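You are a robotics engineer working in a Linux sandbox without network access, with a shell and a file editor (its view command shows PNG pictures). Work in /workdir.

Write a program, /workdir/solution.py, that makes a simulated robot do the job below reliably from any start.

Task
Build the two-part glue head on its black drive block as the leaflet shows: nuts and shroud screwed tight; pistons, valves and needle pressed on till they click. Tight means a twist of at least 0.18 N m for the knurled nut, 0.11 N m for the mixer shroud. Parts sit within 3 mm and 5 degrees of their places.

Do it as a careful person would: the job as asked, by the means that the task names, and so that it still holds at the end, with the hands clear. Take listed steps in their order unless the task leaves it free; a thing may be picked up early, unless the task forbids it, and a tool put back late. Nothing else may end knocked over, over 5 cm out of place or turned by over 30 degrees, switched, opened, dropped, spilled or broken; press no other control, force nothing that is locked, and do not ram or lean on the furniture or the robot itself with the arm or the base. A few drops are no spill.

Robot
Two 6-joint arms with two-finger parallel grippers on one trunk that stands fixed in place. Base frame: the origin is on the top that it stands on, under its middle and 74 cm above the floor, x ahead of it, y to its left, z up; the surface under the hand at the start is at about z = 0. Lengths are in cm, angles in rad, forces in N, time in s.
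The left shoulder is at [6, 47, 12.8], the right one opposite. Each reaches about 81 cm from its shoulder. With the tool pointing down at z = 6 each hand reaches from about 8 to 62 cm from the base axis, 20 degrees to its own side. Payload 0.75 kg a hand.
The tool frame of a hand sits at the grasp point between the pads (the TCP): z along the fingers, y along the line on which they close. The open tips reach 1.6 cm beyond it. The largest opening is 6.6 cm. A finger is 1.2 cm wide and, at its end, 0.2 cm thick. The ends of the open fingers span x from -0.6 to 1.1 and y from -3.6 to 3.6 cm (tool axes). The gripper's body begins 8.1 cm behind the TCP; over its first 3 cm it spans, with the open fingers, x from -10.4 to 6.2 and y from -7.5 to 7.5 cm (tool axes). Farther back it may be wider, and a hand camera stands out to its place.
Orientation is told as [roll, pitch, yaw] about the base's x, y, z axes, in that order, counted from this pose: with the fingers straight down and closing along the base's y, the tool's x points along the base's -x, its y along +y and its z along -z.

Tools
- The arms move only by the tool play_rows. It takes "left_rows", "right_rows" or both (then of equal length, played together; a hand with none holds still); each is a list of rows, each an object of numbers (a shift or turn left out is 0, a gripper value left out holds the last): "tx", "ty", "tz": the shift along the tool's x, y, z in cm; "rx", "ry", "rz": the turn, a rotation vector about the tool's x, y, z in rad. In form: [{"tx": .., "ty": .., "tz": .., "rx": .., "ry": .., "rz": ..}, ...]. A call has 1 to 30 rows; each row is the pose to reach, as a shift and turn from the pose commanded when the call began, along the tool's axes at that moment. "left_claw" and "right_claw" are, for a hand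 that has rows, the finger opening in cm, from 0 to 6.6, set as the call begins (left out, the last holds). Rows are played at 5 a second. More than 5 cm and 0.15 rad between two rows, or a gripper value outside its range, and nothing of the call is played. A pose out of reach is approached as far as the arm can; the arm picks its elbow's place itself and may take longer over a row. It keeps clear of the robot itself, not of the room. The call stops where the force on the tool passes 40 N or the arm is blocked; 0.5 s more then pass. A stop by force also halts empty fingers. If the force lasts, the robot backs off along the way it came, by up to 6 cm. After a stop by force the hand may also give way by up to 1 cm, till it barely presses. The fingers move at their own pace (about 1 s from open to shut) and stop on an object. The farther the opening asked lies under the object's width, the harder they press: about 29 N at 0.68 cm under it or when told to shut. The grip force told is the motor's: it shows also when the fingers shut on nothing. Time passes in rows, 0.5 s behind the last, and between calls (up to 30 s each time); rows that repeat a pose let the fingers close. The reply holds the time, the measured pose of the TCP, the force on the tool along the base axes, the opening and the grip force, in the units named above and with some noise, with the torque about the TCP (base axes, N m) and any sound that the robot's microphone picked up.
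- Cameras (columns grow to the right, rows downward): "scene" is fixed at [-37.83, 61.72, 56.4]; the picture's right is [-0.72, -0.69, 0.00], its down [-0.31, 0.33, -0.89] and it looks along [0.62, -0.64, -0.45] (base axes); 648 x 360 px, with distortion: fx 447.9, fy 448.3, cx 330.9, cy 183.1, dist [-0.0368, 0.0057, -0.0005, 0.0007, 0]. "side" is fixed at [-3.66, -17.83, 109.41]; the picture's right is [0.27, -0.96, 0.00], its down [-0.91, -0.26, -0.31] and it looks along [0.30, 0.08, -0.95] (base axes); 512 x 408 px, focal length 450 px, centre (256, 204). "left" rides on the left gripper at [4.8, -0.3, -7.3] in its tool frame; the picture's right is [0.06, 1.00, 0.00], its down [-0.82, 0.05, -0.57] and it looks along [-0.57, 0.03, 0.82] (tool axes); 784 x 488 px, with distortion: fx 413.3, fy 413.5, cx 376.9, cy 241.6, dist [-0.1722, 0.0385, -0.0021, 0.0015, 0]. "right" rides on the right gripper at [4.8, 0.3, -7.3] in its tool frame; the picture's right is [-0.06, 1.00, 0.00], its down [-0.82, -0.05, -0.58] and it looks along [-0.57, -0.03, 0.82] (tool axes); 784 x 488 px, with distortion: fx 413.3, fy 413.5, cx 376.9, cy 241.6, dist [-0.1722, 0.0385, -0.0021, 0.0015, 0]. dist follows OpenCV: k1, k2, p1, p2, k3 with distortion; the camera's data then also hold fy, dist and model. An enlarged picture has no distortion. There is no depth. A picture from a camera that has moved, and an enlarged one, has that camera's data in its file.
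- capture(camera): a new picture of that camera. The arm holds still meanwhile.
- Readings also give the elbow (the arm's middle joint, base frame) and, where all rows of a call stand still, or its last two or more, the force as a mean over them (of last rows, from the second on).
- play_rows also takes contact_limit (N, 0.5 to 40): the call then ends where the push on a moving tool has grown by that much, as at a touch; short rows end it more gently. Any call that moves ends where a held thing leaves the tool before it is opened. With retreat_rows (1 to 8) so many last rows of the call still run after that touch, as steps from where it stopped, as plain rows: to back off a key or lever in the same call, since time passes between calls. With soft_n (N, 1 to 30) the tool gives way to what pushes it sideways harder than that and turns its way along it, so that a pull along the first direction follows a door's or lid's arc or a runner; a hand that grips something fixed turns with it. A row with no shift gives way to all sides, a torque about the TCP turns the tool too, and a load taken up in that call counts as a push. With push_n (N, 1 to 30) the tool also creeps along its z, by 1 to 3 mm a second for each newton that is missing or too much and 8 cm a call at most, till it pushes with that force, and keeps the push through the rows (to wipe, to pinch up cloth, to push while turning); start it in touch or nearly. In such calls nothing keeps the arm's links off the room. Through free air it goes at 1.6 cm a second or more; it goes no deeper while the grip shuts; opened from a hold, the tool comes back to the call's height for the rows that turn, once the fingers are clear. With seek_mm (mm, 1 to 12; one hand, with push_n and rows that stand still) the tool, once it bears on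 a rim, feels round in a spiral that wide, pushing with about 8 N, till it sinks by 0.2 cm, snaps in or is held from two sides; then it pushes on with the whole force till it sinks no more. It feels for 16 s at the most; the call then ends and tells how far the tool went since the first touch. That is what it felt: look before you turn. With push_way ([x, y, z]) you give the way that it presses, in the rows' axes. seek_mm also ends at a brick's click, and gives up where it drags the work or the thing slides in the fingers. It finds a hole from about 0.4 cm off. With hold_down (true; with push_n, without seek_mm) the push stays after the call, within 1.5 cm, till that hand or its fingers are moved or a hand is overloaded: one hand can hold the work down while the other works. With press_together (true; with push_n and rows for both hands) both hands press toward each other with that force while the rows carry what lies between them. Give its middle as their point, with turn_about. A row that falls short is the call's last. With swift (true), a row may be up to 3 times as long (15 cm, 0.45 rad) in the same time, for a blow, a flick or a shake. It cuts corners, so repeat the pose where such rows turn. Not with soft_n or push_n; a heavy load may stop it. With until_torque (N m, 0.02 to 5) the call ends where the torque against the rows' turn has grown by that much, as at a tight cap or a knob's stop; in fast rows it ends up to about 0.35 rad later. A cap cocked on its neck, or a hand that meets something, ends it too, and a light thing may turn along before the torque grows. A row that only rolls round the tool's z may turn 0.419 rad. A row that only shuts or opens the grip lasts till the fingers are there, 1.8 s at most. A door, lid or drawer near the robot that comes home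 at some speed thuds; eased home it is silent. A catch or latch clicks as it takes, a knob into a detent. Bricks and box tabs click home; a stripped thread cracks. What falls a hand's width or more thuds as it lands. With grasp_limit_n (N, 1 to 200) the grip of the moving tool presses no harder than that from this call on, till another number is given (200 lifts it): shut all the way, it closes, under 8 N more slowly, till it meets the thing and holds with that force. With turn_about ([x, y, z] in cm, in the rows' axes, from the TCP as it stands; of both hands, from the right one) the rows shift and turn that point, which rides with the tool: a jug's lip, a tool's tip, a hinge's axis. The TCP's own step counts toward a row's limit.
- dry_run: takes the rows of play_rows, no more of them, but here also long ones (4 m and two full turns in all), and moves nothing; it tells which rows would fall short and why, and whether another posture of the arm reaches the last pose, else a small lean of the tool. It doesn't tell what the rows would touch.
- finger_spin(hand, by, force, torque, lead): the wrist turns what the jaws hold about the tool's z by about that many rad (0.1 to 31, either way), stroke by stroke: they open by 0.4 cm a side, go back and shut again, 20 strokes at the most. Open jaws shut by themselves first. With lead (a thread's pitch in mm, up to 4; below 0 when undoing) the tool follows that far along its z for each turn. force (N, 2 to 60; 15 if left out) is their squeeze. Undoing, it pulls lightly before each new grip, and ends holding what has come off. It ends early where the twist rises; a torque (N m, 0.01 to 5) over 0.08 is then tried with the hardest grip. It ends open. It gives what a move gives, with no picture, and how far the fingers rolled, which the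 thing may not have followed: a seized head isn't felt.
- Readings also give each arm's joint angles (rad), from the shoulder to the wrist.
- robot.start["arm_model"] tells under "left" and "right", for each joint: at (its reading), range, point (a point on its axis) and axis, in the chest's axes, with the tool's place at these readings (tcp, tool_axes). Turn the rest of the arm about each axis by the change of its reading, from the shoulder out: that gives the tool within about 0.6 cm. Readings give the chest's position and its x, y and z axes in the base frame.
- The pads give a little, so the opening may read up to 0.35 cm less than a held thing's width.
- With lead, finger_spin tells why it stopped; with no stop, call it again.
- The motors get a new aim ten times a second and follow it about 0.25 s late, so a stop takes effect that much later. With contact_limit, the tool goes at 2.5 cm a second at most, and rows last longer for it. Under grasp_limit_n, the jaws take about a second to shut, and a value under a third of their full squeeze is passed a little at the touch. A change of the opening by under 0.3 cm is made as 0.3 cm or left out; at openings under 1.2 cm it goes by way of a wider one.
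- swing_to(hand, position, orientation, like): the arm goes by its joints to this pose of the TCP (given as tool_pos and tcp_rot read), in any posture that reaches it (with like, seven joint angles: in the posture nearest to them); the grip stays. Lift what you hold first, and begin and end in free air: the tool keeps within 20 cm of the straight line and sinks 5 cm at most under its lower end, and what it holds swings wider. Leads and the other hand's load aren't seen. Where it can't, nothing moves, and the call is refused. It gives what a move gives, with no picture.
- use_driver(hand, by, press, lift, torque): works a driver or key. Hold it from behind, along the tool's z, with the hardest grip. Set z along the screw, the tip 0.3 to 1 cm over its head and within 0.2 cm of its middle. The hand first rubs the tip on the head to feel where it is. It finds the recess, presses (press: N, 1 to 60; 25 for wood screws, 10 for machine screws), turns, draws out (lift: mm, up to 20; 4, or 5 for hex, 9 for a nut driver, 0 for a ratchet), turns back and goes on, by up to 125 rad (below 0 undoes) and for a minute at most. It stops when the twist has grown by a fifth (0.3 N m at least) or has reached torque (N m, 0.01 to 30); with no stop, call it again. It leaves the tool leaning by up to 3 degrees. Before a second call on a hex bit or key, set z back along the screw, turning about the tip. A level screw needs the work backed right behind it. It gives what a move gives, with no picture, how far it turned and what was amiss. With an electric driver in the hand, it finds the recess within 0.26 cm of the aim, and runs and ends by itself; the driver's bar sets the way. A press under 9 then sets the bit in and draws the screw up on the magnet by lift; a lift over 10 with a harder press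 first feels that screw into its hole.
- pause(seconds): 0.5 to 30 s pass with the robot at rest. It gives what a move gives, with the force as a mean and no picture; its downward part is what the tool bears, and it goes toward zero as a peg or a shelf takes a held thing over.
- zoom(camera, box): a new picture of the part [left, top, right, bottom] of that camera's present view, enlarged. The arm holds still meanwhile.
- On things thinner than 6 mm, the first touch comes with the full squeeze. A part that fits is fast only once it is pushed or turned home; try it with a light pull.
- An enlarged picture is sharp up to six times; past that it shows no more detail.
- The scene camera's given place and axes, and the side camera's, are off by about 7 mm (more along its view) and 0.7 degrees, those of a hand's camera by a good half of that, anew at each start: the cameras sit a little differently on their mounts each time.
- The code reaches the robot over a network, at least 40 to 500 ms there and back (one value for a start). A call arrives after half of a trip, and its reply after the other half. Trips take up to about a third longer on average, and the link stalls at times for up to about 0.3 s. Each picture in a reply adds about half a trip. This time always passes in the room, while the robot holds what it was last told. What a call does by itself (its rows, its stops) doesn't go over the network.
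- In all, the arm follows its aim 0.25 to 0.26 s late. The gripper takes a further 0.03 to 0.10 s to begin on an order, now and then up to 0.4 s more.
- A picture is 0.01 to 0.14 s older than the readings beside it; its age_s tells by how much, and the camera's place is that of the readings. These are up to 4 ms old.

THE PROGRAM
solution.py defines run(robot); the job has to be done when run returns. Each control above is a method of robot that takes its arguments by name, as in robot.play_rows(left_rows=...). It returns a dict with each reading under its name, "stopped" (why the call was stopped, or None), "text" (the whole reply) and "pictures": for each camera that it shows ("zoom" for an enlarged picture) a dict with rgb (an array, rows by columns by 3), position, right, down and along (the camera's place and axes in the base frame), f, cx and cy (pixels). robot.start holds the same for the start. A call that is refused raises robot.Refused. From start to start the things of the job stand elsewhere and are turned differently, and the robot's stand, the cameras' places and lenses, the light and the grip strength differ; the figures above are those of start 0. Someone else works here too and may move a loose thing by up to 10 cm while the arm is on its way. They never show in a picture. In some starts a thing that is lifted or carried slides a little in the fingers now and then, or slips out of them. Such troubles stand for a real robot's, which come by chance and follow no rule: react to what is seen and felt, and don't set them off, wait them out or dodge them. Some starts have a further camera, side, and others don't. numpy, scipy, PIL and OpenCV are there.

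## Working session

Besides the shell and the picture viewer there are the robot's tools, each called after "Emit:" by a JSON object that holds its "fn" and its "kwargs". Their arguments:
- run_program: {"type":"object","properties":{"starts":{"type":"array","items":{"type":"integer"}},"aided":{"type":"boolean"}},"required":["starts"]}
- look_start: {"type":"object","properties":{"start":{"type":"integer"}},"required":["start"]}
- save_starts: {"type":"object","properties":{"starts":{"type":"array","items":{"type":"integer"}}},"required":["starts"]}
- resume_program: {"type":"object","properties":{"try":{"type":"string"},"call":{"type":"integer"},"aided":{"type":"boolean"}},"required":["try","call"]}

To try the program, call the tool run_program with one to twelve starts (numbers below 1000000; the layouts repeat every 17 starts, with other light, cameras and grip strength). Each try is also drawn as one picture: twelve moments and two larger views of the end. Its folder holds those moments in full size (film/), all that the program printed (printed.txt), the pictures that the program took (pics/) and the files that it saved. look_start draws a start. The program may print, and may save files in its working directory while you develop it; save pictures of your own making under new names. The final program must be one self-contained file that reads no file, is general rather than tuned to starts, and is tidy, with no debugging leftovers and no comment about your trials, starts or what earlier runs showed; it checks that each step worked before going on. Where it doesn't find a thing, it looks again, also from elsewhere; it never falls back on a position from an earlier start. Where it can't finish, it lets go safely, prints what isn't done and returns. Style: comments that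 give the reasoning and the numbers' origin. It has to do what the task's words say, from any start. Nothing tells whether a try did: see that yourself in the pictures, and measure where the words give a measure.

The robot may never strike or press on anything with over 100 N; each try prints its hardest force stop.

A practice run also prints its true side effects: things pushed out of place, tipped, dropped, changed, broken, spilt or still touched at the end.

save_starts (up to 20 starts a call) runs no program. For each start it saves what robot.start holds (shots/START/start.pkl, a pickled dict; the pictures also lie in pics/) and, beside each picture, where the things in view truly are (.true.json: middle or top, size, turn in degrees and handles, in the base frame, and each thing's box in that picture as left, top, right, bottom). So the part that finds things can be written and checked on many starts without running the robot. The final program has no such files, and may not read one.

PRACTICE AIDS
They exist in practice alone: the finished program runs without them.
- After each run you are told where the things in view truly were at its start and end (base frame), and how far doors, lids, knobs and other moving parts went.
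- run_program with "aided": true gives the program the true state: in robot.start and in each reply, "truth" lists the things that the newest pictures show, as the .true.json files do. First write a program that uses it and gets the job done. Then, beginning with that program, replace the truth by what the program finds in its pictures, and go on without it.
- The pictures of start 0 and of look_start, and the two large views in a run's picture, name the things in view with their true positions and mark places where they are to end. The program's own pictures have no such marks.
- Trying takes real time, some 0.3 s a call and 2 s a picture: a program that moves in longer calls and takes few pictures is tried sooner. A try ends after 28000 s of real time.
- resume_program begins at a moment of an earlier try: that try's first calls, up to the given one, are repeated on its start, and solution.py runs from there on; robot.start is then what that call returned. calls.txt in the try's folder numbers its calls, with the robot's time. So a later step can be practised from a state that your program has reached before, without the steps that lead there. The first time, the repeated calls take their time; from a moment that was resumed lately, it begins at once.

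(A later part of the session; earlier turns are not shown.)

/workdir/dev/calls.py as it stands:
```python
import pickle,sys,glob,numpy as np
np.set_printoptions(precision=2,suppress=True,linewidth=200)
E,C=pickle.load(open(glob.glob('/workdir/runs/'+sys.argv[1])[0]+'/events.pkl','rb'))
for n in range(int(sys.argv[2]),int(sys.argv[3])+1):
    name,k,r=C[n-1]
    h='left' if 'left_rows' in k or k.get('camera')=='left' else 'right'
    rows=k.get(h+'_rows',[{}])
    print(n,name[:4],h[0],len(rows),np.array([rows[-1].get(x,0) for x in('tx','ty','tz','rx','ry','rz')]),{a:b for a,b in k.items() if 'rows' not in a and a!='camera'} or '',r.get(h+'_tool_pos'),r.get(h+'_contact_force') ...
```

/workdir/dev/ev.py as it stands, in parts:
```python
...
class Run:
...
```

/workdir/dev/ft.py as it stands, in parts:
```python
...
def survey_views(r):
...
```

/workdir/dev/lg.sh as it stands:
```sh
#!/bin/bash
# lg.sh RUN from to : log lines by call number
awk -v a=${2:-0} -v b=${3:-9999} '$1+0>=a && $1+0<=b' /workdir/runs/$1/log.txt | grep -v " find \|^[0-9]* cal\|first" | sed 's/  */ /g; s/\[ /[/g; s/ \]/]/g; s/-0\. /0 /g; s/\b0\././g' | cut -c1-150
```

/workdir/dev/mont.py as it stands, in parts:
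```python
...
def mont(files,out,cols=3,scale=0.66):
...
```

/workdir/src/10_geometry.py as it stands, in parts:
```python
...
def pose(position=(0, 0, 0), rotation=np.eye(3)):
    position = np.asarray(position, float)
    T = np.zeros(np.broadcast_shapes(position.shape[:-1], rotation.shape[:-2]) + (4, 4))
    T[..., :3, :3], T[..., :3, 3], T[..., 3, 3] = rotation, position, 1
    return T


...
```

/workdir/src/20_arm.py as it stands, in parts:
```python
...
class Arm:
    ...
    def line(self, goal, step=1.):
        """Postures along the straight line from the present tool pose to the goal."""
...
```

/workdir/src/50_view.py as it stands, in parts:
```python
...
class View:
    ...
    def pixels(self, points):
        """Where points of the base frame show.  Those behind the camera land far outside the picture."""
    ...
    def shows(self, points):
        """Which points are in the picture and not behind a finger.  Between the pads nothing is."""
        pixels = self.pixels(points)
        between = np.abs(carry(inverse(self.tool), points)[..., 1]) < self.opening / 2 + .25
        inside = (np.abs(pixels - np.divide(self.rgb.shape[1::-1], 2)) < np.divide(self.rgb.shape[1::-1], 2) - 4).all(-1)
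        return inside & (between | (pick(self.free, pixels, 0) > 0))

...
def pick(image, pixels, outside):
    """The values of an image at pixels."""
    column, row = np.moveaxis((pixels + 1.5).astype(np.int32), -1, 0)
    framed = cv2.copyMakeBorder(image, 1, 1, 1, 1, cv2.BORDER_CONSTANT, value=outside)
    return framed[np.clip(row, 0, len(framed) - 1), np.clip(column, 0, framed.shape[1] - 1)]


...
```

View /tmp/a.png

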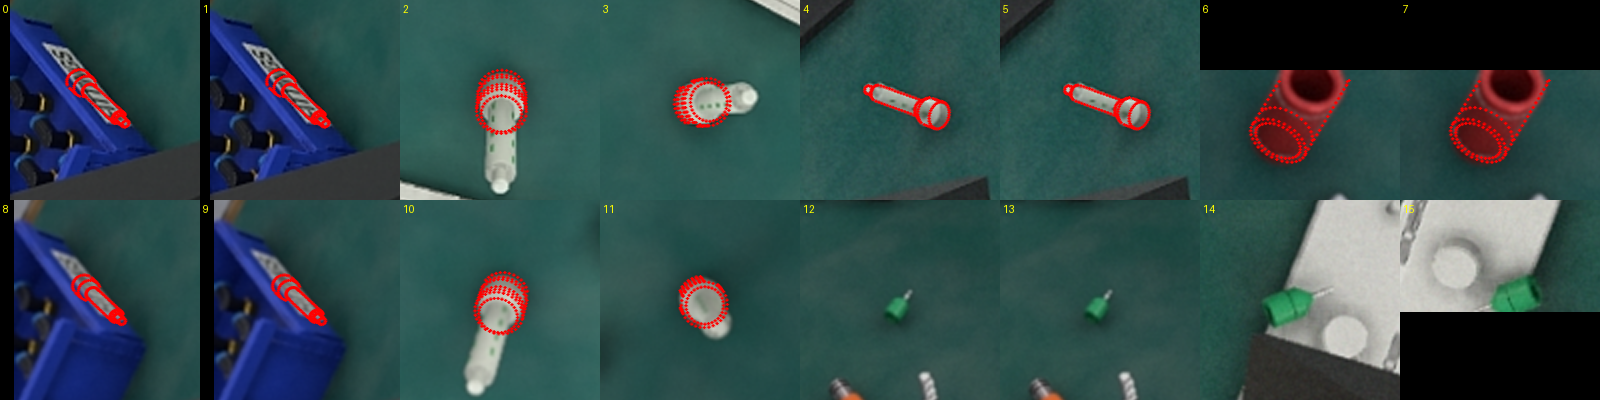

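```bash
cd /workdir/dev && cat > t1.py <<'E'
from ft import *
# top-down mosaics of the far strip, on the plane z=3
ims=[]
for name in '026_start12 027_start6 027_start8 027_start3 027_start10 027_start1'.split():
    r=Run(name); V,things,T=survey_views(r)
    G=np.mgrid[66:34:-.2,60:-60:-.2,3:4].reshape(3,-1).T.astype(np.float32); best=np.full(len(G),1e9); im=np.zeros((len(G),3),np.uint8)
    for v in V:
        ok=v.shows(G)&(pick(v.free,v.pixels(G),0)>0); d=np.linalg.norm(G[:,:2]-v.pose[:2,3],axis=1)/v.pose[2,3]; ok&=d<best
        p=v.pixels(G[ok]).astype(int); im[ok]=v.raw[p[:,1],p[:,0]]; best[ok]=d[ok]
    im=im.reshape(160,600,3).copy()
    for x in(51.5,46): cv2.line(im,(0,int((66-x)*5)),(600,int((66-x)*5)),(255,0,255),1)
    ims.append(im)
mont(ims,'/tmp/a.png',2,1.3)
E
OMP_NUM_THREADS=1 python3 t1.py
```

```text
(no output)
```

View /tmp/a.png

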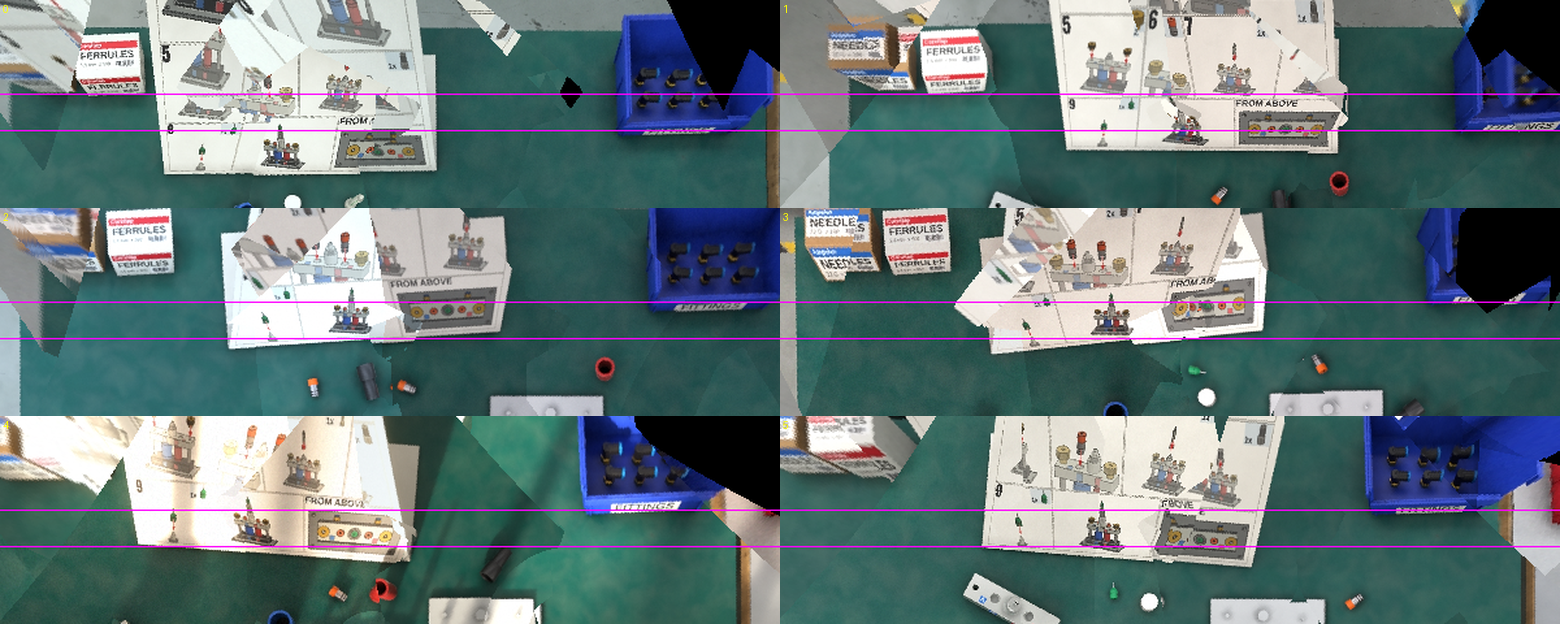

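```bash
cd /workdir && n=$(grep "did not shut" runs/027_start6/log.txt | cut -d' ' -f1); bash dev/lg.sh 027_start6 $((n-22)) $((n+1)); cd dev; python3 calls.py 027_start6 $((n-9)) $((n-1)) | cut -c1-170;  grep -h "stroke" ../runs/027*/log.txt | sed 's/\[/ /; s/\]/ /' | awk '{d=sqrt($6*$6+$7*$7); print int(d*10)/10}' | sort -n | uniq -c | tr '\n' ';'
```

```text
538 entry [.04 .04 7.61] [-.9 -.4] B -2 2.05 
539 down [-.22 -.01 6.95] [-.2 .3] B -4 2.05 
540 down [-.15 -.09 4.97] [-.3 .2] B 1 2.05 
541 down [-.14 -.11 2.79] [-.3 .2] B -0 2.05 
542 down [-.15 -.1 .61] [-.3 -.] B 1 2.05 
548 seated q .52 a 66 [.01 .01 -.17] [.5 -.3 -.] err [-.01 -.02 -.24] tilt 1/0 
553 stroke 5.50 tw .03 [.02 .07 -.26] 2.08
555 ! stopped in row 18 (right hand): the held thing left the tool; the commanded pose is now the measured one
555 stroke 10.13 tw -.11 [-1.16 .89 -.42] 1.46
558 TROUBLE Lost('the fingers did not shut on it')
549 play r 4 [ 0.04  0.01  5.41 -0.01 -0.02  0.01]  [19.48, -8.59, 18.1] [-0.1, 2.3, 4.9] 3.16  
550 play r 2 [ 0.14 -0.04  0.46  0.   -0.   -0.  ]  [19.48, -8.43, 17.52] [-0.1, -1.7, 2.8] 3.16  
551 play r 2 [ 0.07  0.13  0.13 -0.    0.   -0.  ]  [19.61, -8.28, 17.34] [1.2, 3.7, 4.3] 3.16  
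552 play r 2 [-0.16  0.05  0.21 -0.   -0.01  0.  ]  [19.61, -8.45, 17.07] [1.6, 4.5, 3.7] 3.16  
553 play r 19 [0.  0.  0.  0.  0.  5.5] {'right_claw': 0.0, 'until_torque': 0.07, 'grasp_limit_n': 14} [19.54, -8.37, 17.01] [1.2, 3.4, 1.6] 2.08  
554 play r 17 [ 0.   0.   0.   0.   0.  -5.5] {'right_claw': 3.12} [19.48, -8.47, 16.88] [2.4, 6.7, 4.1] 3.08  
555 play r 19 [0.  0.  0.  0.  0.  5.5] {'right_claw': 0.0, 'until_torque': 0.07, 'grasp_limit_n': 14} [18.38, -7.57, 16.87] [2.4, 7.4, 5.5] 1.46 stopped in row 18 (right
556 play r 2 [ 0.1   0.13 -0.92 -0.02  0.01 -0.  ]  [18.38, -7.59, 16.87] [0.6, 2.8, -9.9] 1.43  
557 play r 3 [0. 0. 0. 0. 0. 0.] {'right_claw': 3.12} [18.37, -7.63, 17.0] [0.4, 1.9, -5.8] 3.13  
     89 0;     25 0.1;      7 0.2;      1 0.4;      2 0.5;      1 1.4;
```

```bash
cd /workdir && for d in runs/027*; do awk '/PLAN/{k=$4} / twist /{t=$3; n++; tw=$5} /DONE/{if(n) printf "%s %s/%d/%s; ",k,t,n,tw; n=0}' $d/log.txt; echo; done; grep -h -B1 -A1 "stroke" runs/027*/log.txt | sed 's/\[/ /; s/\]/ /' | awk '$2=="stroke"{d=sqrt($6*$6+$7*$7); if(d>.3) print}' | sed 's/  */ /g'
```

```text
nut 38.42/3/0.31; nut 37.84/5/0.30; shroud 19.32/3/0.25; 
nut 38.38/6/0.32; nut 39.61/4/0.36; shroud 19.21/2/0.20; 


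nut 37.91/32/0.32; nut 37.91/8/0.31; shroud 19.14/2/0.21; 
nut 39.11/4/0.33; nut 38.16/2/0.33; shroud 18.95/2/0.22; 
nut 38.15/4/0.29; nut 38.35/2/0.31; 
nut 39.47/7/0.32; nut 38.08/10/0.34; shroud 19.70/2/0.21; 
nut 37.83/6/0.34; nut 38.56/11/0.34; 

323 stroke 39.61 tw -0.16 -0.57 -0.18 -0.58 2.48
247 stroke 12.58 tw -0.05 0.54 -0.12 -0.02 2.48
555 stroke 10.13 tw -0.11 -1.16 0.89 -0.42 1.46
251 stroke 39.47 tw -0.09 0.39 0.12 -0.48 2.48
```

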